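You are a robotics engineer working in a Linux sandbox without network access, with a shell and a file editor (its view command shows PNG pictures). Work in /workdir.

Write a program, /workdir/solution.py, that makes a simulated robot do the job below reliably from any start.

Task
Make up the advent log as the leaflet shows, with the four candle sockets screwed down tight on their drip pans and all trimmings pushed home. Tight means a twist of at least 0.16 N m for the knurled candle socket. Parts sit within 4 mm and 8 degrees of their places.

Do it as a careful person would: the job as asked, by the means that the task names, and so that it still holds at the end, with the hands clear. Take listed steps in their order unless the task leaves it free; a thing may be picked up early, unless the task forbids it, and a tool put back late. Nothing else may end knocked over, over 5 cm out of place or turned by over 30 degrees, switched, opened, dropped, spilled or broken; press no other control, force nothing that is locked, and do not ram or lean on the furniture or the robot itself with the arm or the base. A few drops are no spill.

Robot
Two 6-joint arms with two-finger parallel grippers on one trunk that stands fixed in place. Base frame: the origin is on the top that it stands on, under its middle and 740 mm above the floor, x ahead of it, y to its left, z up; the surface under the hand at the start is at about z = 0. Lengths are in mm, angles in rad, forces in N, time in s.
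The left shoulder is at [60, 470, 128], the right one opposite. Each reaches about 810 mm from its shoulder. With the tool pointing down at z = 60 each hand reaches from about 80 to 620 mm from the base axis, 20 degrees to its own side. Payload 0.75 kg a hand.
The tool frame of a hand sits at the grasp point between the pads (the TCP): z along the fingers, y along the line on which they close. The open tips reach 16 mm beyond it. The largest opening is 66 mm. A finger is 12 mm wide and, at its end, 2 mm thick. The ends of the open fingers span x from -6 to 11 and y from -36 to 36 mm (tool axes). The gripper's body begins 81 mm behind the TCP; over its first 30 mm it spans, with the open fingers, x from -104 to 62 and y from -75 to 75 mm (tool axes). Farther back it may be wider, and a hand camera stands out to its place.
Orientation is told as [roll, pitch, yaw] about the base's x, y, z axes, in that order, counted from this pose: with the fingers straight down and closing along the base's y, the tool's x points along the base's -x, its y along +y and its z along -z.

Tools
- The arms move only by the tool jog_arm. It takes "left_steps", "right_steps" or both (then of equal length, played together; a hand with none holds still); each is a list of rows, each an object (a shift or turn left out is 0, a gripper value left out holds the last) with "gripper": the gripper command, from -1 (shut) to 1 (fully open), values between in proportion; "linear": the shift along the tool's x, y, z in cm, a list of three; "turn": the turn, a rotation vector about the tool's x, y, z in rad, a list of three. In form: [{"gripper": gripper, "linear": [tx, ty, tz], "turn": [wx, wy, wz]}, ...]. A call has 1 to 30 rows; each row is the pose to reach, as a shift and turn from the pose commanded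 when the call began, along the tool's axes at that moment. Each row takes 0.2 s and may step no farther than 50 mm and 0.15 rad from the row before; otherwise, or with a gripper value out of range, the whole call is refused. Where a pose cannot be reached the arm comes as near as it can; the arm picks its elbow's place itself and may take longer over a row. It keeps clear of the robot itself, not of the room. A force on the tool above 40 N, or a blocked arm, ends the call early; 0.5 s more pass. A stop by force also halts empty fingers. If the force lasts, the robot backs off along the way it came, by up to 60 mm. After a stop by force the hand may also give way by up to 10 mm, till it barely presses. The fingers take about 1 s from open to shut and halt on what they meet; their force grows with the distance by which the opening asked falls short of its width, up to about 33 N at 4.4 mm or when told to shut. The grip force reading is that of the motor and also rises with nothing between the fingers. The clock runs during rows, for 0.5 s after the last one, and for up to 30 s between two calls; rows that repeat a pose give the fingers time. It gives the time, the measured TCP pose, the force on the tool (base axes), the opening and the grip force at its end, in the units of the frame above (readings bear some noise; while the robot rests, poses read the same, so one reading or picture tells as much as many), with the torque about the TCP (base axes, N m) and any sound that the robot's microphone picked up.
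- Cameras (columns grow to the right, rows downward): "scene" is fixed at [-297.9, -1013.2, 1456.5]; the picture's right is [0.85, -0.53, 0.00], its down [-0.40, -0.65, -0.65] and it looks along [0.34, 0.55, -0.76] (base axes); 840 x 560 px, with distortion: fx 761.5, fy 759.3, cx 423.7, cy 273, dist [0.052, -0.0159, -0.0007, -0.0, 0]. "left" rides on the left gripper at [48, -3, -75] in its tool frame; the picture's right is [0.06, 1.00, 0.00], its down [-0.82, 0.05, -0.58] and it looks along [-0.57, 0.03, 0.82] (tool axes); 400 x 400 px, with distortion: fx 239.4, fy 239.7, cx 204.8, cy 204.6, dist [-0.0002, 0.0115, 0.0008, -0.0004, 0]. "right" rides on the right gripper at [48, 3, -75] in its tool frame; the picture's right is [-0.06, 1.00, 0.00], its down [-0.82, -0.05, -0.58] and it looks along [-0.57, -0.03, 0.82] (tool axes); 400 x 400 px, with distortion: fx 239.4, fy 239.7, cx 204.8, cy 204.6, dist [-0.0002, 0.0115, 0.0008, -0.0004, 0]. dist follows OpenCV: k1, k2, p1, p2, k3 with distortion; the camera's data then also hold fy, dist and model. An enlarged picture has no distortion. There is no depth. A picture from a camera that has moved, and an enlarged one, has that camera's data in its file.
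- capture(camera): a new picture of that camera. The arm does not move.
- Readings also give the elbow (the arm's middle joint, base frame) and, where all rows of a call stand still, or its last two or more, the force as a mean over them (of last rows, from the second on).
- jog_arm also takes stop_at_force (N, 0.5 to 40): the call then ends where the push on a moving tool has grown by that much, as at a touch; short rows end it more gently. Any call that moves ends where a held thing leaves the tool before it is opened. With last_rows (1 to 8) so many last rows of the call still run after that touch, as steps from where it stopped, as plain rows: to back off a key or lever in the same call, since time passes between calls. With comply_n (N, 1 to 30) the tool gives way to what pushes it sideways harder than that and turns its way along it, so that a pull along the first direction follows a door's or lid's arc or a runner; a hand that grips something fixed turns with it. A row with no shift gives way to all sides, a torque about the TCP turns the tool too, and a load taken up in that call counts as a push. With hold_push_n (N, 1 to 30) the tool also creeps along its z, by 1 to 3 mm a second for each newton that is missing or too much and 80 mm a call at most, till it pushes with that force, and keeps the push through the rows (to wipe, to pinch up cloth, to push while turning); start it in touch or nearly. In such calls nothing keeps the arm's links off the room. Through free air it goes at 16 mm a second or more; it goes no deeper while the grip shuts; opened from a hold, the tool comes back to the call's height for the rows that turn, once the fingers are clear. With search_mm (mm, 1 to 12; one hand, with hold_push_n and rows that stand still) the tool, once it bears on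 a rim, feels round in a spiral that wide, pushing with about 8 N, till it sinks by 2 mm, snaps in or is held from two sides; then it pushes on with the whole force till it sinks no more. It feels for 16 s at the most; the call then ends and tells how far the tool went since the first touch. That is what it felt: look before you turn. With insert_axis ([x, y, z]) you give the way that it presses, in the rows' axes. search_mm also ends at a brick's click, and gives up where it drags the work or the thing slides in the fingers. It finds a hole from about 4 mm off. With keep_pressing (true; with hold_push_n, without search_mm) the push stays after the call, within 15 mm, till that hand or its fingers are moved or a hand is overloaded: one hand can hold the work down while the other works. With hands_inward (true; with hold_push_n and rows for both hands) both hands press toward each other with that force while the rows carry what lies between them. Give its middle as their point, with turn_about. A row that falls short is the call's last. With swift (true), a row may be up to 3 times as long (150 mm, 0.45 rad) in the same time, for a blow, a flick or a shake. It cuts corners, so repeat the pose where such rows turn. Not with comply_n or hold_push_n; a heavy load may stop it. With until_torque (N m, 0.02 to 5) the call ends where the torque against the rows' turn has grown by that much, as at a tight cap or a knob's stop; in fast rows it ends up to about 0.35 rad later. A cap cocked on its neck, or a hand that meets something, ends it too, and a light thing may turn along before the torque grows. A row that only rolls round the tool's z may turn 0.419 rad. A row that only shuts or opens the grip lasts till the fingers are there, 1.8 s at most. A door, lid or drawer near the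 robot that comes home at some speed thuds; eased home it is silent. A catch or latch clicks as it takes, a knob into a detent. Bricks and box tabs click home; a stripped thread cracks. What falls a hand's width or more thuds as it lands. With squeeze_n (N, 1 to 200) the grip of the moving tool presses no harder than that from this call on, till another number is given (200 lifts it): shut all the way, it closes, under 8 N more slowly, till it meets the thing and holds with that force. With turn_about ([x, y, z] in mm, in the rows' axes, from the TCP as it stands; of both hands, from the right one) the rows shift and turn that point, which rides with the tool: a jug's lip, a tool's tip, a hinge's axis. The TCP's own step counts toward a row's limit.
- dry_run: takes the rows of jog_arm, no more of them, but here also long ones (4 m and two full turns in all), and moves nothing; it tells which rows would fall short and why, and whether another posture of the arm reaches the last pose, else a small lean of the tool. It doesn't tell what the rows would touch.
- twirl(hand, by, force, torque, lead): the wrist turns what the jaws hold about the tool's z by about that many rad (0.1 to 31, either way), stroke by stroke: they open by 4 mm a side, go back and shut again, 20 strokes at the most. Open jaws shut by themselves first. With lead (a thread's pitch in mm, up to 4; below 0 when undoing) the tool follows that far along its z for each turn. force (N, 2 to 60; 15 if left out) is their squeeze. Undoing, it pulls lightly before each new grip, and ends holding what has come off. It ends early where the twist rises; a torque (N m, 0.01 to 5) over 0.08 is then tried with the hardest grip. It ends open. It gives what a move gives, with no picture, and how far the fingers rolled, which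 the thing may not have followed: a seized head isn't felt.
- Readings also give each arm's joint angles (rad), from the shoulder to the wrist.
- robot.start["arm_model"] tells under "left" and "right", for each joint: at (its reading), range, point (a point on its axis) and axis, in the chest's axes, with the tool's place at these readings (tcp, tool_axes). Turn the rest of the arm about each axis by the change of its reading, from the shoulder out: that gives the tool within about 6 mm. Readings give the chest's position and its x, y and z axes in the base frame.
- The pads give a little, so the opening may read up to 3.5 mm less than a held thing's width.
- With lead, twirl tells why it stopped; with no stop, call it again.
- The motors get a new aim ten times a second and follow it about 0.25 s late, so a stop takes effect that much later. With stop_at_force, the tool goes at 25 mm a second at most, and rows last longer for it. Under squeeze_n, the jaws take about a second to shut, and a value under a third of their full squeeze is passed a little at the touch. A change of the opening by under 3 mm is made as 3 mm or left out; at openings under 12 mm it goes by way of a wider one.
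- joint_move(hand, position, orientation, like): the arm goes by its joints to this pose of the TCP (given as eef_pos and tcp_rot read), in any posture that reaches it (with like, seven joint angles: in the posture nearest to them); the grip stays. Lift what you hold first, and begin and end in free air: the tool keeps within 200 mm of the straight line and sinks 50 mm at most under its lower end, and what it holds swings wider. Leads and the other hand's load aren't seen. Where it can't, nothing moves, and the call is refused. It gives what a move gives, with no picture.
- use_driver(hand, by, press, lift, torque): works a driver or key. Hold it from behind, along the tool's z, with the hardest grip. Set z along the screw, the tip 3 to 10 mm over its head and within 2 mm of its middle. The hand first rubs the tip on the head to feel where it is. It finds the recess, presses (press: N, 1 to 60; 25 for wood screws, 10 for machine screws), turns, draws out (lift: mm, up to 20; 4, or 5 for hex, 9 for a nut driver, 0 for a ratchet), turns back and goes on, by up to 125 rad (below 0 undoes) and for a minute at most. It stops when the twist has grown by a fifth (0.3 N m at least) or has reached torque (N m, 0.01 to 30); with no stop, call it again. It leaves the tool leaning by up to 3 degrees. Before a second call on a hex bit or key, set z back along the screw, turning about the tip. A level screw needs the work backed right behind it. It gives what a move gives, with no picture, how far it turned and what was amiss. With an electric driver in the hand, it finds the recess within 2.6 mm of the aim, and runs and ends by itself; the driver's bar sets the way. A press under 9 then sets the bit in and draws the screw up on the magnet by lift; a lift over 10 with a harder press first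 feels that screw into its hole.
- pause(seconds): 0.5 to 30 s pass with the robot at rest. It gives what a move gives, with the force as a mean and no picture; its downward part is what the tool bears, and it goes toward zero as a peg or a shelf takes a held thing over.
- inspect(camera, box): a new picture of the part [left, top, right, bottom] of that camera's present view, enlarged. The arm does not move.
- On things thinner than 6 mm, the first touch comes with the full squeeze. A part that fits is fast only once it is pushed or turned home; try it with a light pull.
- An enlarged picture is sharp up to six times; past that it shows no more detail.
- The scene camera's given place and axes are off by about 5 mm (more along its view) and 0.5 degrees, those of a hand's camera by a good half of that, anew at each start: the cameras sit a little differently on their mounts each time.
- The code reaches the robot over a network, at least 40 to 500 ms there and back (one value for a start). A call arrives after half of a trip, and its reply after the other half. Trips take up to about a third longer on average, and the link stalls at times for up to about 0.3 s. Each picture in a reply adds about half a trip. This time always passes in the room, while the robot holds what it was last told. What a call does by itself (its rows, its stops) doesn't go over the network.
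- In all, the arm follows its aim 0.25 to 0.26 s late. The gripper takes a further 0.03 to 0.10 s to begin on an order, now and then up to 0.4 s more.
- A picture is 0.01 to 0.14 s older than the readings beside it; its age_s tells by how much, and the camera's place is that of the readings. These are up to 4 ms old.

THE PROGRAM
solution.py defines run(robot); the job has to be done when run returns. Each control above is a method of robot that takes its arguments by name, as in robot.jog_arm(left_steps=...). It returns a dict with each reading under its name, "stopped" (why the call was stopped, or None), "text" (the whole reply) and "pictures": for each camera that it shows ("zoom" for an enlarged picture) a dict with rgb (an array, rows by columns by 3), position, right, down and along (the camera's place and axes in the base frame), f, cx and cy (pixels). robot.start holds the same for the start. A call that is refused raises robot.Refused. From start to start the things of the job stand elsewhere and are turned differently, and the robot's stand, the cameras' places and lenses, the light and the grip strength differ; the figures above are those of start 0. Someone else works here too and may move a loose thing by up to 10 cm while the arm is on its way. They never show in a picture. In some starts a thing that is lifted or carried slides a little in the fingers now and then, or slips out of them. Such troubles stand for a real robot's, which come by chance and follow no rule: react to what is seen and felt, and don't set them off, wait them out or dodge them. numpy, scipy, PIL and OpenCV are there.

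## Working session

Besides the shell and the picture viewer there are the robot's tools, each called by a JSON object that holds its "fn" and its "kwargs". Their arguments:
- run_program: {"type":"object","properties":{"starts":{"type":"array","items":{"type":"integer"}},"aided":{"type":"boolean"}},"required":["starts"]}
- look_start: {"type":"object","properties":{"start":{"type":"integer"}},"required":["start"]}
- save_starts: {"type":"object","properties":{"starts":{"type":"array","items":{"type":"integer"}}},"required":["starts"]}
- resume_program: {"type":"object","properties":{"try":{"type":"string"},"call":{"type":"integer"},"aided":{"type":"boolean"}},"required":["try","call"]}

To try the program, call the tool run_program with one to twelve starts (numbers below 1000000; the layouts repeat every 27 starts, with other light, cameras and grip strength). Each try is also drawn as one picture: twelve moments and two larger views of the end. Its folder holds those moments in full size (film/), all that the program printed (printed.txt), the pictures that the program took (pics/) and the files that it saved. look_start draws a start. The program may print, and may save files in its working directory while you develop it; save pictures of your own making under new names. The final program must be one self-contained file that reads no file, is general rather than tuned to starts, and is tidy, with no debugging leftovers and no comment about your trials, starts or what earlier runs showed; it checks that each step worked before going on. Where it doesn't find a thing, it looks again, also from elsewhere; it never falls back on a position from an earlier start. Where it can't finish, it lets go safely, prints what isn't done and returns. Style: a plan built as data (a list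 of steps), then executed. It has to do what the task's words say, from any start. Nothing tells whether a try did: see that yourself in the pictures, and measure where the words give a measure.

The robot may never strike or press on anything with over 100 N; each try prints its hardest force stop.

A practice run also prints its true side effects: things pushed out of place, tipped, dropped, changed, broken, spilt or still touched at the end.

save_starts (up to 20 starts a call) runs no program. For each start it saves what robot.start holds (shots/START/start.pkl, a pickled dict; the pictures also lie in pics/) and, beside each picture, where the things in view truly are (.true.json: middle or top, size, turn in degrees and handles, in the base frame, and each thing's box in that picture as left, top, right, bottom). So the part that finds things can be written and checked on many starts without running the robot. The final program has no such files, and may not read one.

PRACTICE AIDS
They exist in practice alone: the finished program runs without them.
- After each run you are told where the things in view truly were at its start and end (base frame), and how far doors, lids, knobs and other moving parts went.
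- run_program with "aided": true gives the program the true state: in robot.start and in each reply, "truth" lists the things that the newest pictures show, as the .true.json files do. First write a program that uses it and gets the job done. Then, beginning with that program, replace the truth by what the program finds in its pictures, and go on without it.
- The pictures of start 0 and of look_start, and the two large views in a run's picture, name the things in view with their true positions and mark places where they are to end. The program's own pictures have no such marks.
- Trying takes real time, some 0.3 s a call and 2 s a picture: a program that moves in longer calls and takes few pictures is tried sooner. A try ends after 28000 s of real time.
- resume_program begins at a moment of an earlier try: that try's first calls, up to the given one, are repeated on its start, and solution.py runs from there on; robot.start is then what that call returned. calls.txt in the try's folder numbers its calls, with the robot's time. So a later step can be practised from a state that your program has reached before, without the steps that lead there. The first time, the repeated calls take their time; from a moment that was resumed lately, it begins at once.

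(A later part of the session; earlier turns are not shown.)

```bash
cd /workdir && cat src/e3_survey.py src/f_motion.py src/g_world.py
```

```text
# ------------------------------------------------------------------ finding

UPRIGHT = (6, 6, 6, 1e-3, 1e-3, 0.4)
LEVELS = np.array([10.0, 25, 40, 55, 70])


def unhidden(view):
    """Which pixels the fingers leave free."""
    free = np.ones(view.rgb.shape[:2], "u1")
    for finger in finger_solids(view.tool, view.gap):
        corners = np.clip(view.project(finger.corners), -2e4, 2e4)
        cv2.fillConvexPoly(free, cv2.convexHull(corners.astype("i")), 0)
    return cv2.erode(free, disc(7)).astype("f")


def colour_votes(views, grid):
    """For each point of a grid: how much it looks like brass, red, green and scales in the pictures."""
    total, weights = np.zeros(grid.shape[:-1] + (4,), "f"), np.full(grid.shape[:-1], 0.3, "f")
    for view in views:
        layers, free = np.dstack(materials(view, view.pose[2, 3])[1][:4]), unhidden(view)
        for level, points in enumerate(grid):
            pixels = view.project(points).astype("f")
            weight = cv2.remap(free, pixels, None, cv2.INTER_NEAREST) * unit(view.pose[:3, 3] - points)[..., 2] ** 3
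            total[level] += cv2.remap(layers, pixels, None, cv2.INTER_LINEAR) * weight[..., None]
            weights[level] += weight
    return total / weights[..., None]


def scenes_of(point, views, solids, most=5):
    """The pictures that show a point best, each with the solids that may hide things near it."""
    ranked = []
    for view in views:
        pixel, line = view.project(point), view.pose[:3, 3] - point
        if np.all((pixel > 15) & (pixel < len(view.rgb) - 15)):
            near = in_the_way(view, point, solids)
            if not hidden(point[None], view.pose[:3, 3], [solid for solid in near if solid.distance(point) > 0])[0]:
                ranked.append((norm(line) / view.f / (0.5 + unit(line)[2]), view, near))
    return [entry[1:] for entry in sorted(ranked, key=lambda entry: entry[0])[:most]]


def upright(part):
    rotation = turn_onto(part.axis, Z) @ part.pose[:3, :3]
    return Part(part.kind, frame(rotation, part.middle - part.kind.middle), part.score, part.quality)


def refine(part, scenes, reaches=(4, 3, 2, 1.5), spacing=1.5):
    """Fit closely; what is nearly upright is taken to stand straight."""
    part = fit(part, scenes, reaches, spacing=spacing)
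    if part.tilt < (0.4 if part.kind is CONE else 0.12):
        part = fit(upright(part), scenes, reaches[-2:], UPRIGHT, spacing)
    return part


def credit(part, solids):
    """The score of a fit, less for floating in the air or sinking into what bears it."""
    corners = apply(part.pose, part.kind.corners)
    gap = clearance(corners[None], 0.0, solids)[0]
    if part.tilt < 0.3:
        gap = max(gap, 0)
    return part.score - abs(part.score) * min(0.5, 0.06 * max(abs(gap) - 3, 0)) + 3.0 * (part.tilt < 0.3)


def recognise(kind, point, scenes, solids):
    """The best fit of a kind near a point, out of all the ways in which it may rest."""
    tries = []
    for tilt in kind.rests:
        count = 10 if tilt % 180 else 8 if kind is STAR else 1
        for yaw in np.arange(count) * (2 if tilt else 1) * np.pi / count:
            rotation = turn(Z * yaw) @ turn(X * rad(tilt))
            tries.append(Part(kind, frame(rotation, point - rotation @ kind.middle)))
    for reaches, keep in (((10, 7), 8), ((6, 4), 3), ((4, 3), 1)):
        tries = [fit(part, scenes[:3 if keep > 3 else None], reaches, (8, 8, 8, 0.1, 0.1, 0.3), 3.0) for part in tries]
        tries = sorted(tries, key=lambda part: -credit(part, solids))[:keep]
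    return refine(tries[0], scenes, (3, 2.5, 2), 2.0)


def find_parts(wanted, views, solids, known, centre, reach):
    """Up to so many parts of each kind, within `reach` of `centre` and apart from the known ones."""
    xs, ys = (np.arange(c - r, c + r, 4.0) for c, r in zip(centre, reach))
    grid = np.stack(np.meshgrid(xs, ys, LEVELS, indexing="ij"), -1).transpose(2, 0, 1, 3)
    votes = colour_votes(views, grid)
    for solid in solids + [solid for part in known for solid in part.solids]:
        near = np.all((grid > solid.low - 6) & (grid < solid.high + 6), -1)
        near[near] = solid.distance(grid[near]) < 3
        votes[near] = 0
    found = []
    for kind, count in wanted.items():
        soft = np.array([blur(level[..., kind.colour], kind.size / 8) for level in votes])
        best = soft.max(0)
        peaks = np.argwhere((best == ndimage.maximum_filter(best, 7)) & (best > 0.2))
        for i, j in sorted(peaks, key=lambda peak: -best[tuple(peak)])[:12] if count else []:
            point = grid[soft[:, i, j].argmax(), i, j]
            scenes = scenes_of(point, views, solids)
            if len(scenes) > 1:
                part = recognise(kind, point, scenes, solids)
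                if norm((part.middle - point)[:2]) < 30 and min(solid.distance(part.middle) for solid in solids) > -8:
                    found.append(part)
    chosen = []
    for part in sorted(found, key=lambda part: -part.quality):
        room = wanted[part.kind] > sum(other.kind is part.kind for other in chosen)
        if room and part.quality > 0.1 and not any(overlap(part, other) for other in chosen + known):
            chosen.append(part)
    return chosen


def overlap(part, other):
    return min(min(solid.distance(a.middle) for solid in b.solids) for a, b in ((part, other), (other, part))) < 4


def find_fixture(kind, x, y, views):
    """Where a board or the leaflet stands, not far from (x, y)."""
    part = Part(kind, flat(x, y, 0))
    scenes = [(view, finger_solids(view.tool, view.gap)) for view in views
              if apply(inverse(view.pose) @ part.pose, kind.corners)[:, 2].min() > 30]
    tries = [fit(Part(kind, flat(x + dx, y + dy, 0)), scenes, (40, 30, 20, 12, 8, 5, 3, 3),
                 (50, 50, 0.01, 1e-4, 1e-4, 0.15), 8.0, 1.0) for dx, dy in ((0, 0), (-40, 40), (40, 40), (40, -40), (-40, -40))]
    return max(tries, key=lambda part: part.score)


# ------------------------------------------------------------------- moving

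TABLE = block((-400, -900, -100), (1100, 900, 0))
FIXTURES = [TABLE, Solid(rings([(0, 56), (700, 56)], 8)), block((745, -900, 0), (1100, 900, 900))] + [
    Solid(rings(profile, 8) + (60, 470 * side, 0)) for side in SIDES.values()
    for profile in ([(0, 112), (22, 112)], [(0, 75), (150, 75)])]


def arm_solids(arm):
    """The forearm, hand and fingers of an arm as it stands."""
    tool, places, axes = arm.chain.forward(arm.true_angles())
    forearm = FOREARM.at(frame(turn_onto(Z, axes[3]), places[2]))
    return [forearm] + [solid.at(tool) for solid in BODY] + finger_solids(tool, arm.gap)


def room_for(arm, q, solids, gap=None, load=None, limit=30.0):
    """The clearance of the arm, its hand and the balls of a load, at each set of joint angles."""
    tool, places, _ = arm.chain.forward(np.atleast_2d(q))
    balls = hand_balls(arm.gap if gap is None else gap)
    if load is not None:
        balls = np.concatenate([balls, load])
    t = np.linspace(0, 1, 8)[:, None]
    points = np.concatenate([apply(tool, balls[:, :3]), places[:, 2:3] * (1 - t) + places[:, 4:5] * t], 1)
    return clearance(points, np.r_[balls[:, 3], np.full(8, 34.0)], solids, limit)


def solve_all(arm, tools, spare=0.1):
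    """Joint angles for each tool pose, in both wrist postures: (index of the pose, angles)."""
    both = [arm.chain.solve(tools, np.full(6, roll)) for roll in (0, np.pi)]
    q, index = np.concatenate(both), np.tile(np.arange(len(tools)), 2)
    good = arm.chain.within_limits(q, spare) & (q[:, 2] > 0.4) & (np.abs(q[:, 4]) > 0.25) & (np.abs(q[:, 3]) < 2.0)
    return index[good], q[good]


def effort(a, b):
    return np.abs(a - b) @ (1.0, 1.0, 0.7, 0.6, 0.4, 0.25)


def clear_swing(arm, a, b, solids, load, least):
    """Whether the joints can go straight from a to b, with the tool on a fairly straight way."""
    t = np.linspace(0, 1, 3 + int(25 * effort(a, b)))[:, None]
    q = a + t * (b - a)
    points = arm.chain.tool(q)[:, :3, 3]
    stray = norm(points - points[0] - t * (points[-1] - points[0])).max()
    return (stray < 170 and points[:, 2].min() > points[[0, -1], 2].min() - 35
            and all(room_for(arm, some, solids, load=load, limit=21.0).min() >= least
                    for some in (q[1::3], np.delete(q, np.s_[1::3], 0))))


def refuges(arm, q):
    """Postures near q through which an arm may get out of a tight spot."""
    tool = arm.chain.tool(q)
    inward = unit((arm.chain.shoulder - tool[:3, 3]) * (1, 1, 0))
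    across = np.cross(Z, inward)
    ways = unit([Z, Z + inward, inward, inward + across, inward - across, across + 0.3 * Z, 0.3 * Z - across,
                 -tool[:3, 2], -(tool @ arm.mount)[:3, 2]])
    moved = arm.chain.solve(shifted(tool, np.r_[50 * ways, 130 * ways]), q)
    return np.r_[moved, [q - rad([0, 25, 0, 0, 0, 0]), [q[0], -0.5, 1.7, *q[3:]], [q[0], -0.5, 1.7, 0, 1.6, q[5]]]]


def route(arm, goal, solids, load=None):
    """Joint-space way points to the goal that keep clear of everything."""
    start = arm.true_angles()
    nodes = np.r_[refuges(arm, start), refuges(arm, goal)]
    nodes = np.r_[[start, goal], nodes[arm.chain.within_limits(nodes, 0.06)]]
    room = room_for(arm, nodes, solids, load=load)
    for wish in (20.0, 10.0):
        least = min(wish, room[:2].min() - 2.0)
        costs = (0.3 + effort(nodes[:, None], nodes)) * np.outer(room >= least, room >= least)
        checked = set()
        while True:
            lengths, before = dijkstra(costs, indices=1, return_predecessors=True)
            if np.isinf(lengths[0]):
                break
            way = [0]
            while way[-1] != 1:
                way.append(before[way[-1]])
            for a, b in set(zip(way, way[1:])) - checked:
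                if not clear_swing(arm, nodes[a], nodes[b], solids, load, least):
                    costs[a, b] = costs[b, a] = 0
                    break
                checked.add((a, b))
            else:
                return nodes[way[1:]]
    raise Trouble(f"no clear way for the {arm.name} arm")


def viewpoints(arm, target, directions, distances, solids, marks=None):
    """Clear joint angles from which the hand's camera sees the target: (angles, unit vectors to the camera)."""
    eyes = (target + np.asarray(directions)[:, None] * np.asarray(distances, float)[:, None]).reshape(-1, 3)
    for mark in [target] if marks is None else marks:
        if len(eyes):
            eyes = eyes[~hidden(mark, eyes, [solid for solid in solids if solid.distance(mark) > 0])]
    rolls = turn(np.outer(np.arange(8) * np.pi / 4, Z))
    along = unit(target - eyes)
    cameras = camera_pose(eyes, target, np.cross(along, np.cross(along, [0.02, 0.01, 1.0])))
    cameras = (cameras[:, None] @ frame(rolls @ turn(X * -0.22))).reshape(-1, 4, 4)
    index, q = solve_all(arm, cameras @ inverse(arm.mount))
    return q, cameras[index, :3, 3]


def first_clear(arm, q, cost, solids, least, **options):
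    """The index of the cheapest joint angles that leave enough room, or None."""
    order = np.argsort(cost)
    for begin in range(0, len(order), 60):
        batch = order[begin:begin + 60]
        good = room_for(arm, q[batch], solids, limit=least + 1.0, **options) >= least
        if good.any():
            return batch[good.argmax()]
    return None


def dome(elevations, count=16):
    """Unit vectors all round, at these elevations (degrees)."""
    azimuth, elevation = np.meshgrid(np.arange(count) * 2 * np.pi / count, rad(elevations))
    return np.stack([np.cos(azimuth) * np.cos(elevation), np.sin(azimuth) * np.cos(elevation),
                     np.sin(elevation)], -1).reshape(-1, 3)


def load_of(arm):
    """The corners of what an arm holds, as balls in its tool's axes."""
    return None if arm.held is None else np.pad(apply(arm.grip, arm.held.kind.corners), ((0, 0), (0, 1)))


# ------------------------------------------------------------ the work table

STUDS = np.array([[0, y, 0] for y in (-150, -50, 50, 150)], float)
STUD_HEIGHT = 12.0
BOARD_PEGS = np.array([[x, y, 18] for x in (-102, -34, 34, 102) for y in (-62, 0)], float)
TRIMMINGS = (TREE, STAR, CONE, BAUBLE, FLOWER)
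LOG = block((-76, -201, -LOG_HEIGHT), (76, 201, 0))
POST = Solid(rings([(0, 3), (STUD_HEIGHT, 3)], 6))
HOME = {PAN: (0.0, STUD_HEIGHT), SOCKET: (2.0, STUD_HEIGHT - 2.0), CANDLE: (16.0, 21.0),
        **{kind: (-18.0, 18.0) for kind in TRIMMINGS}}


@dataclass(eq=False)
class Site:
    """A place for a part: `point` is where its foot ends, `entry` how far above that it meets the mouth."""
    point: np.ndarray
    entry: float = 0.0
    tilt: float = 0.0
    final: bool = False
    yaw: float = 0.0
    cost: float = 0.0

    @property
    def mouth(self):
        return self.point + Z * self.entry


class World:
    """What is known of the things on the table."""

    def __init__(self, log):
        self.log, self.parts = log, []
        self.fixtures = {}

    def fixed(self):
        y = self.log[1, 3]
        solids = FIXTURES + [LOG.at(self.log), block((205, y - 750, 0), (525, y - 424, 32)),
                             block((235, y - 720, 0), (490, y - 445, 80)), block((285, y + 460, 0), (490, y + 700, 55))]
        if not self.fixtures:
            return solids + [block((180, y + 220, 0), (540, y + 460, 110)), block((180, y - 440, 0), (540, y - 200, 105)),
                             Solid([(x, y + side, z) for side in (-250, 250)
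                                    for x, z in ((490, 0), (745, 0), (610, 275), (745, 275))])]
        return solids + [part.solids[0] for part in self.fixtures.values()]

    def solids(self, *without):
        posts = [*apply(self.log, STUDS)]
        if self.fixtures:
            posts += [*apply(self.fixtures[LEFT_BOARD].pose, BOARD_PEGS)]
        return (self.fixed() + [POST.at(frame(position=point)) for point in posts]
                + [solid for part in self.parts if part not in without for solid in part.solids])

    def holes(self, *without):
        """The mouths of the log's empty holes."""
        feet = np.array([part.foot for part in self.parts if part not in without] + [np.zeros(3)])
        holes = apply(self.log, LOG_HOLES)
        return holes[norm(holes[:, None] - Z * 15 - feet).min(1) > 12]

    def move_log(self, change):
        """The log has been shifted, and with it all that stands on it."""
        for part in self.parts:
            if LOG.at(self.log).distance(part.foot) < 25 and part.middle[2] > LOG_HEIGHT:
                part.pose = change @ part.pose
        self.log = change @ self.log

    def home(self, kind, x, y):
        height, entry = HOME[kind]
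        return Site(apply(self.log, (x, y, height)), entry, final=True,
                    yaw=math.atan2(self.log[1, 1], self.log[0, 1]))

    def stands(self, part, goal):
        """Free places where a part can be put down to be taken anew."""
        kind, y = part.kind, self.log[1, 3]
        table = [np.array([x, y + dy, 0.0]) for x in (160, 200, 240) for dy in range(-160, 161, 40)]
        ledge = [apply(self.log, (-54, dy, 0)) for dy in (-125, -75, -25, 25, 75, 125)]
        sites = []
        if kind in TRIMMINGS:
            sites += [Site(mouth - Z * 11, 11.0) for mouth in self.holes(part)]
        elif kind is PAN:
            sites += [Site(point) for point in table]
        else:
            sites += [Site(point, cost=0.8 * (kind is CANDLE)) for point in ledge + table]
        if kind is CANDLE:
            sites += [Site(other.foot + Z * 19, 16.0) for other in self.parts if other.kind is SOCKET and other.home]
        if kind is not PAN and part.tilt > 0.3:
            sites += [Site(point, tilt=rad(kind.rests[kind is not SOCKET]), cost=0.3) for point in table]
        bodies = [solid for other in self.parts if other is not part for solid in other.solids]
        free = []
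        for site in sites:
            reach = max(kind.middle[2], 30) + 15 if site.tilt else norm(kind.corners[:, :2]).max() + 5
            column = site.mouth + np.outer([12, 30, 50], Z) + Z * 6 * (site.entry > 0)
            here = norm((part.foot - site.point)[:2]) < 8 or (site.tilt and norm((part.middle - site.point)[:2]) < 30)
            if not here and clearance(column[None], reach, bodies)[0] > -6 * (kind is CANDLE and site.entry > 0):
                free.append(site)
        return free

    def settle(self, part):
        """Set a lying part right on what bears it, and note how much higher it was seen."""
        part.bias = 0.0
        if part.tilt > 0.3 or part.kind in (PAN, SOCKET):
            corners = apply(part.pose, part.kind.corners)
            heights = np.arange(-8, 8.1, 0.5)
            gaps = clearance(corners + heights[:, None, None] * Z, 0.0, self.fixed())
            if gaps.min() < 0 < gaps.max():
                part.bias = -heights[np.argmax(gaps > 0)]
                part.pose = shifted(part.pose, -Z * part.bias)
```

```bash
cd /workdir && cat src/h_grasp.py src/i_eyes.py
```

```text
# ----------------------------------------------------------------- grasping

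FINGER_MIDDLE = 3.0
SPINS = frame(turn(np.outer(np.arange(32) * np.pi / 16, Z)))
BACK_OFF = 60.0


@dataclass
class Grasps:
    """Ways to hold one kind of part: tool poses in its axes, with their widths, pitches and costs."""
    tools: np.ndarray
    widths: np.ndarray
    pitches: np.ndarray
    costs: np.ndarray
    best: np.ndarray


@functools.cache
def grasps_of(kind):
    rows = []
    for rank, (height, width) in enumerate(kind.grips):
        across = turn(Z * np.pi / 2 * (kind is STAR and rank > 0))
        for pitch, (depth, cost) in itertools.product(rad(np.arange(-112.5, 113, 7.5)), ((3, 0), (7.5, 0.1), (11, 0.25))):
            middle = 0.0 if kind is SOCKET and abs(pitch) < 0.01 else FINGER_MIDDLE
            tool = frame(across @ turn(Y * pitch) @ DOWN, Z * height) @ frame(position=(-middle, 0, -depth))
            shut, wide = hand_balls(width + 3), hand_balls(width + 6)
            way = tool @ frame(position=np.outer((-10, -20, -35), Z))
            if min(clearance(apply(tool, shut[:, :3])[None], shut[:, 3], kind.solids)[0],
                   clearance(apply(way, wide[:, :3]), wide[:, 3], kind.solids).min()) > 0:
                rows.append((tool, width, pitch, cost + 0.35 * abs(pitch) + (0.0, 0.6, 1.0, 1.2)[rank], rank == 0))
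    return Grasps(*map(np.array, zip(*rows)))


def resting_poses(part):
    """A part's pose, and those that look the same."""
    if part.kind is STAR:
        return part.pose @ SPINS[::16]
    level = unit(np.cross(Z, part.axis)) if part.tilt > 0.02 else unit(np.cross(part.axis, X))
    return frame(np.stack([np.cross(level, part.axis), level, part.axis], 1), part.foot) @ SPINS


def site_poses(kind, site):
    if site.tilt:
        poses = frame(turn(Y * site.tilt)) @ frame(turn(Z * np.pi / 2 * (kind is STAR))) @ SPINS[::16]
        poses = shifted(poses, -apply(poses[0], kind.middle) * (1, 1, 0) + Z * (1 - apply(poses[0], kind.corners)[:, 2].min()))
        return shifted((SPINS[::2, None] @ poses).reshape(-1, 4, 4), site.point)
    return frame(turn(Z * site.yaw), site.point) @ SPINS[::16 if site.final and kind is STAR else 1]


def awkwardness(q):
    """The cost of a posture: stretched, near a singular wrist or near the limits."""
    return (1.5 * ramp(q[:, 2], 1.0, 0.4) ** 2 + 0.6 * ramp(np.abs(q[:, 4]), 0.7, 0.25) + 0.15 * np.abs(q[:, 3])
            + 0.02 * np.abs(q[:, 5]))


@dataclass
class Stance:
    """An arm at a part: the cost, the joint angles, the part's pose and how wide the fingers open."""
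    cost: float
    q: np.ndarray
    pose: np.ndarray
    opening: float


def stances(arm, kind, poses, allowed, solids):
    """For each allowed grasp that the arm can take on one of the poses, the best stance."""
    grasps = grasps_of(kind)
    k, j = (index.ravel() for index in np.meshgrid(np.arange(len(poses)), np.flatnonzero(allowed)))
    tools = poses[k] @ grasps.tools[j]
    steep = np.flatnonzero((tools[:, 2, 2] < 0.02) & (np.abs(tools[:, 2, 1]) < 0.65))
    index, q = solve_all(arm, tools[steep], 0.12)
    index = steep[index]
    back = frame(position=-Z * BACK_OFF)
    for way in (tools @ back, shifted(tools, Z * 70)):
        far = arm.chain.solve(way[index], q)
        good = arm.chain.within_limits(far, 0.08) & (far[:, 2] > 0.35) & (np.abs(far - q).max(1) < 0.9)
        index, q = index[good], q[good]
    tools, k, j = tools[index], k[index], j[index]
    solids = [solid for solid in solids if solid.distance(poses[0, :3, 3]) < 260]
    cost = awkwardness(q) + 0.25 * (1 + tools[:, 2, 2]) + 0.8 * np.abs(tools[:, 2, 1])

    def room(chosen, gaps, moved):
        points = apply(moved, hand_balls(0)[:, :3])
        points += moved[:, None, :3, 1] * FINGER_SIDES[:, None] * gaps[:, None, None] / 2
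        return clearance(points, hand_balls(0)[:, 3], solids, 10.0) if chosen.any() else np.zeros(0)

    best = {}
    for margin, penalty in ((7.0, 0.0), (4.5, 0.25), (2.5, 0.7)):
        gaps = np.minimum(grasps.widths[j] + 2 * margin, OPEN)
        known = np.array([best[i].cost if i in best else np.inf for i in range(len(grasps.costs))])
        alive, least = cost + penalty < known[j], np.full(len(j), 10.0)
        for moved, spare in ((tools, -7), (shifted(tools, Z * 7), 0), (shifted(tools, Z * 35), 0),
                             (tools @ frame(position=-Z * 25), 0), (tools @ back, 4)):
            gap = room(alive, gaps[alive], moved[alive])
            least[alive] = np.minimum(least[alive], np.where(gap > 0.3, 10, gap - 1) if spare < 0 else gap - spare)
            alive &= least > -1.5
        total = cost + penalty + 0.7 * (1 - least / 10) ** 2 + 0.8 * ramp(least, 3, -1.5) * 2
        for i in np.flatnonzero(alive):
            if j[i] not in best or total[i] < best[j[i]].cost:
                best[j[i]] = Stance(total[i], q[i], poses[k[i]], gaps[i])
    return best


@dataclass
class Hop:
    """One pick and place."""
    cost: float
    arm: Arm
    grasp: int
    pick: Stance
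    place: Stance
    site: Site


STEEPEST = {PAN: 0.3, SOCKET: 0.01, CANDLE: 0.8}


def plan_hop(arms, world, part, goal, shunned=()):
    """The next hop on a part's best way to its goal, or None."""
    kind, solids, grasps = part.kind, world.solids(part), grasps_of(part.kind)
    everything = np.ones(len(grasps.costs), bool)
    final = grasps.best & (np.abs(grasps.pitches) < STEEPEST.get(kind, 0.55))
    starts = {arm: stances(arm, kind, resting_poses(part), everything, solids) for arm in arms}
    ends = {arm: stances(arm, kind, site_poses(kind, goal), final, solids) for arm in arms}

    def among(table):
        return np.isin(np.arange(len(everything)), list(table))

    def join(picks, places, site):
        hops = [Hop(grasps.costs[j] + picks[arm][j].cost + places[arm][j].cost + site.cost
                    + sum(1.0 for other, used in shunned if other is arm and abs(used - j) < 4),
                    arm, j, picks[arm][j], places[arm][j], site)
                for arm in arms for j in picks[arm] if j in places[arm]]
        return min(hops, key=lambda hop: hop.cost, default=None)

    def lower(site):
        return 1.0 + site.cost + norm((site.point - goal.point)[:2]) / 500 + 2.0 * (site.tilt > 0)

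    best = join(starts, ends, goal)
    least = best.cost if best else np.inf
    floor = min((grasps.costs[j] + stance.cost for arm in arms for j, stance in starts[arm].items()), default=np.inf)
    for site in sorted(world.stands(part, goal), key=lower):
        if lower(site) + floor + 0.6 >= least:
            break
        poses = site_poses(kind, site)
        first = join(starts, {arm: stances(arm, kind, poses, among(starts[arm]), solids) for arm in arms}, site)
        if first is None:
            continue
        second = None if site.tilt else join(
            {arm: stances(arm, kind, poses, among(ends[arm]), solids) for arm in arms}, ends, goal)
        total = lower(site) - site.cost + first.cost + (second.cost if second else 2.5)
        if total < least:
            best, least = first, total
    return best


# ------------------------------------------------------- looking and moving

STOCK = {PAN: 4, SOCKET: 4, CANDLE: 4, TREE: 2, STAR: 1, CONE: 2, BAUBLE: 2, FLOWER: 1}
LEAST_QUALITY = {PAN: 0.25, SOCKET: 0.25, CANDLE: 0.22, TREE: 0.17, STAR: 0.25, CONE: 0.13, BAUBLE: 0.25, FLOWER: 0.17}

# For the left arm, with y counted from the log's middle: eye, point on the log, the picture's top, its rise.
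CALIBRATION_VIEWS = (
    ((375, 90, 390), (375, 0), (0, -1), 0.0), ((330, 170, 330), (375, 60), (0.5, -1), 0.0),
    ((300, 100, 340), (375, 40), (1, 0), 0.35), ((260, 40, 300), (375, 30), (-1, 0), 0.35),
    ((400, 230, 300), (375, 40), (0, 1), 0.0), ((370, 150, 260), (375, 100), (-1, -0.6), 0.3),
    ((200, 130, 220), (375, 80), (-1, 0.4), 0.3), ((420, 300, 240), (375, 100), (-0.3, 1), 0.1),
    ((230, 120, 190), (375, 100), (1, 0), 0.3))
SURVEY_POINTS = ((170, 50), (140, 250), (220, 430), (450, 460), (630, 420), (660, 230), (570, 270), (460, 290),
                 (470, 70), (310, 190), (300, 370))


def misses_in(view, points, pixels):
    """How far pixels lie from where the points should show, in mm across the line of sight."""
    depths = apply(inverse(view.pose), points.reshape(-1, 3))[:, 2].reshape(points.shape[:-1] + (1,))
    return (pixels - view.project(points)) * depths / view.f


def holes_in(view, holes, solids):
    """Which of the holes a picture shows, and at which pixels."""
    eye = view.pose[:3, 3]
    dots = dark_dots(view, norm(view.on_level(np.full(2, len(view.rgb) / 2), LOG_HEIGHT) - eye))
    if len(dots):
        dots = dots[~hidden(view.on_level(dots, LOG_HEIGHT + 2), eye, solids)]
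    misses = misses_in(view, holes[:, None], dots)
    hole, dot = np.nonzero(norm(misses) < 25)
    if len(hole):
        misses = misses[hole, dot]
        agreeing = norm(misses[:, None] - misses) < 4
        good = agreeing[np.argmax(agreeing.sum(1) - norm(misses) / 15)]
        hole, dot = hole[good], dot[good]
    return holes[hole], dots[dot]


def socket_in(view, socket, solids):
    """The middle of a socket's mouth, and the pixel at which a picture shows it."""
    scenes = [(view, in_the_way(view, socket.middle, solids))]
    tries = [fit(Part(SOCKET, shifted(socket.pose, shift)), scenes, (7, 5, 3, 2, 1.5, 1.2),
                 (8, 8, 1, 1e-3, 1e-3, 1e-3), 1.0, 0.05, view.pose[:3, :3])
             for shift in np.r_[[np.zeros(3)], 9 * dome([0], 4)]]
    seen = max(tries, key=lambda part: part.score)
    say('   socket q %.2f' % seen.quality, seen.foot - socket.foot); REC[0].note([view], seen) #dev
    mouths = np.array([apply(part.pose, Z * SOCKET.height) for part in (socket, seen)])
    count = int(seen.quality > 0.15)
    return mouths[:count], view.project(mouths[1:])[:count]


class Looker:
    """Moves the arms through free air, and keeps the world up to date with what their cameras see."""

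    def __init__(self, robot):
        self.robot = robot #dev
        self.arms = left, right = [Arm(robot, name) for name in SIDES]
        left.partner, right.partner = right, left
        self.calibration = Calibration(self.arms)
        self.world = World(self.calibration.log)
        self.survey_views = []

    def obstacles(self, arm, *without):
        return self.world.solids(arm.held, *without) + arm_solids(arm.partner)

    def move(self, arm, q):
        for point in route(arm, q, self.obstacles(arm), load_of(arm)):
            if effort(point, arm.true_angles()) > 0.05:
                arm.swing(point)

    def park(self, arm):
        self.move(arm, arm.chain.solve(frame(DOWN, (250, 470 * arm.side, 300))))

    def come_to(self, arm, tool, like):
        """Go to a pose among the things by way of a roomy one above it."""
        q = arm.chain.solve(shifted(tool, np.outer((15, 30, 50, 70, 100), Z)), like)
        q = q[arm.chain.within_limits(q, 0.04)]
        if not len(q):
            raise Trouble(f"the {arm.name} arm cannot reach there")
        self.move(arm, q[np.argmax(room_for(arm, q, self.obstacles(arm), load=load_of(arm), limit=24.0))])
        arm.glide(tool)

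    def nearest_arm(self, point):
        return min(self.arms, key=lambda arm: norm(arm.chain.shoulder - point))

    def clear_views(self, arm, target, elevations, distance, marks=None, without=()):
        """The best clear posture for each place from which the camera sees the target: angles, lines, costs."""
        q, eyes = viewpoints(arm, target, dome(elevations), distance * np.array([0.85, 1.0, 1.25, 1.55]),
                             self.obstacles(arm, *without), marks)
        cost = 1.5 * np.abs(np.log(norm(eyes - target) / distance)) + 0.12 * effort(q, arm.true_angles())
        order = np.argsort(cost)[:900]
        order = order[room_for(arm, q[order], self.obstacles(arm), limit=23.0) >= 22]
        cost[order] += 0.02 * (60 - room_for(arm, q[order], arm_solids(arm.partner), limit=60.0))
        order = order[np.argsort(cost[order])]
        if not len(order):
            raise Trouble(f"the {arm.name} arm finds no place to look from")
        lines = unit(eyes[order] - target)
        first = np.unique(lines.round(2) + 0.0, axis=0, return_index=True)[1]
        return q[order[first]], lines[first], cost[order[first]]

    def look_down(self, arm, target, wish=Z):
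        q, lines, cost = self.clear_views(arm, target, (88, 75, 62, 50, 38), 320)
        self.move(arm, q[np.argmin(cost + 3 * angle_between(lines, wish))])
        return arm.look()

    def look_twice(self, arm, target, elevations, radius, marks=None, without=(), distance=190):
        """Two enlarged pictures of a place from well apart; the first elevation is the best."""
        q, lines, cost = self.clear_views(arm, target, elevations, distance, marks, without)
        cost = cost + 1.2 * np.abs(np.arcsin(lines[:, 2]) - rad(elevations[0]))
        apart = norm(np.cross(lines[:, None], lines))
        pairs = 1.02 * cost[:, None] + cost + 1 / (apart + 0.02) + 0.1 * effort(q[:, None], q)
        for i in np.unravel_index(np.argmin(pairs), pairs.shape):
            self.move(arm, q[i])
            view = arm.look(target, radius)
            view.partner = arm.partner.pose
            yield view

    def register(self, views, marks, near):
        """Follow the log by the marks that pictures show, then shift each picture to agree with it at `near`.

        `marks` holds points of the log and their pixels for each picture. Gives the log's change of pose.
        """
        def change_of(values):
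            return flat(*(near[:2] + values[:2]), values[2]) @ flat(*-near[:2], 0)

        def misses(values):
            return [misses_in(view, apply(change_of(values), points), pixels) for view, (points, pixels) in zip(views, marks)]

        values = least_squares(lambda values: np.r_[np.concatenate(misses(values)).ravel(), values / (10, 10, 0.01)],
                               np.zeros(3), loss="soft_l1").x
        if norm(values * (1, 1, 150)) < 2:
            values = np.zeros(3)
        say('   reg', values[:2], '%.2f' % np.degrees(values[2]), [m.round(1).tolist() for m in misses(values)]) #dev
        for view, (points, _), miss in zip(views, marks, misses(values)):
            if len(points):
                view.pose = shifted(view.pose, -view.pose[:3, :2] @ np.average(miss, 0, 1 / (900 + norm(points - near) ** 2)))
        self.world.move_log(change_of(values))
        return change_of(values)

    def calibrate(self):
        """Learn each arm's errors, and where the log lies, from pictures of the log's holes."""
        for arm in self.arms:
            self.park(arm)
        for arm in self.arms:
            self.robot.tag = 'cal' #dev
            mirror, views, used = np.array([1, arm.side, 1]), [], 0
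            for eye, point, top, rise in CALIBRATION_VIEWS:
                middle = Y * self.calibration.log[1, 3]
                camera = camera_pose(eye * mirror + middle, (*point, LOG_HEIGHT) * mirror + middle, (*top, 0) * mirror, rise)
                q = arm.chain.solve(shifted(camera, np.outer((0, 25, 50), Y * arm.side)) @ inverse(arm.mount))
                q = q[arm.chain.within_limits(q, 0.03)]
                if len(q):
                    self.move(arm, q[0])
                    views.append(arm.look())
                    used += self.calibration.add(views[-1]) > 0
                    self.world.log = self.calibration.log
            self.park(arm)
            say(arm.name, 'cal', used, np.degrees(arm.zero), arm.mount[:3, 3] - arm.told_mount[:3, 3]) #dev
            if used < 5:
                raise Trouble(f"the {arm.name} camera did not find the log")
            arm.grey = grey_of(views)
            self.survey_views += views

    def scan(self, lean=0.0):
        """Pictures of the whole table, from above or leaning so much toward the robot."""
        views = []
        for arm in self.arms:
            for x, y in SURVEY_POINTS:
                try:
                    views.append(self.look_down(arm, np.array([x, arm.side * y + self.world.log[1, 3], 10]), Z - lean * X))
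                except Trouble:
                    continue
            self.park(arm)
        return views

    def survey(self):
        """Find the boards, the leaflet and all the parts."""
        self.robot.tag = 'survey' #dev
        views = self.scan()
        for view in views:
            self.calibration.add(view)
        views += self.survey_views
        for view in views:
            view.place()
            materials(view, view.pose[2, 3])
        for arm in self.arms:
            arm.grey = grey_of([view for view in views if view.arm is arm])
        world, y = self.world, self.calibration.log[1, 3]
        world.log = self.calibration.log
        world.fixtures = {kind: find_fixture(kind, x, y + side, views)
                          for kind, x, side in ((LEFT_BOARD, 364, 345), (RIGHT_BOARD, 364, -323), (LEAFLET, 528, 0))}
        say('log', world.log[:3, 3], np.degrees(world.log[1, 0]), [(f.foot, round(f.quality, 2)) for f in world.fixtures.values()]) #dev
        self.take_stock(views, (400, y), (350, 540))

    def take_stock(self, views, centre, reach):
        """Add to the world whichever missing parts these pictures show."""
        world = self.world
        wanted = {kind: count - sum(part.kind is kind for part in world.parts) for kind, count in STOCK.items()}
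        for part in find_parts(wanted, views, world.fixed(), world.parts, centre, reach):
            world.parts.append(part)
            world.settle(part)
            say(' found', brief(part)) #dev

    def search(self, kind, near=None):
        """Look for a missing part: about where it was last seen, then all over the table."""
        self.robot.tag = 'search' #dev
        before = sum(part.kind is kind for part in self.world.parts)
        if near is not None:
            arm = self.nearest_arm(near)
            self.park(arm.partner)
            views = [self.look_down(arm, near * (1, 1, 0) + 70 * side, Z + 0.35 * side) for side in dome([0], 4)]
            self.take_stock(views, near[:2], (180, 180))
        for lean in (0.0, 0.6):
            if sum(part.kind is kind for part in self.world.parts) == before:
                for arm in self.arms:
                    self.park(arm)
                self.take_stock(self.scan(lean), (400, self.world.log[1, 3]), (350, 540))

    def sight(self, part, arm=None):
        """Look closely at a part and note how it lies; gives the pictures, or None if it is not there."""
        self.robot.tag = 'sight ' + part.kind.name #dev
        if arm is None:
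            arm = self.nearest_arm(part.middle)
            self.park(arm.partner)
        views = list(self.look_twice(arm, part.middle, (48, 35, 62, 75, 88), 75, without=[part]))
        solids = self.world.solids(part)
        scenes = [(view, in_the_way(view, part.middle, solids + arm_solids(arm.partner))) for view in views]
        seen = max(refine(part, scenes, (8, 6, 4, 3, 2, 1.5)), recognise(part.kind, part.middle, scenes, solids),
                   key=lambda part: credit(part, solids))
        say(' sight', brief(part), '->', brief(seen)); self.robot.note(views, seen) #dev
        if seen.quality < LEAST_QUALITY[part.kind]:
            return None
        part.pose, part.quality = seen.pose, seen.quality
        self.world.settle(part)
        return scenes
```

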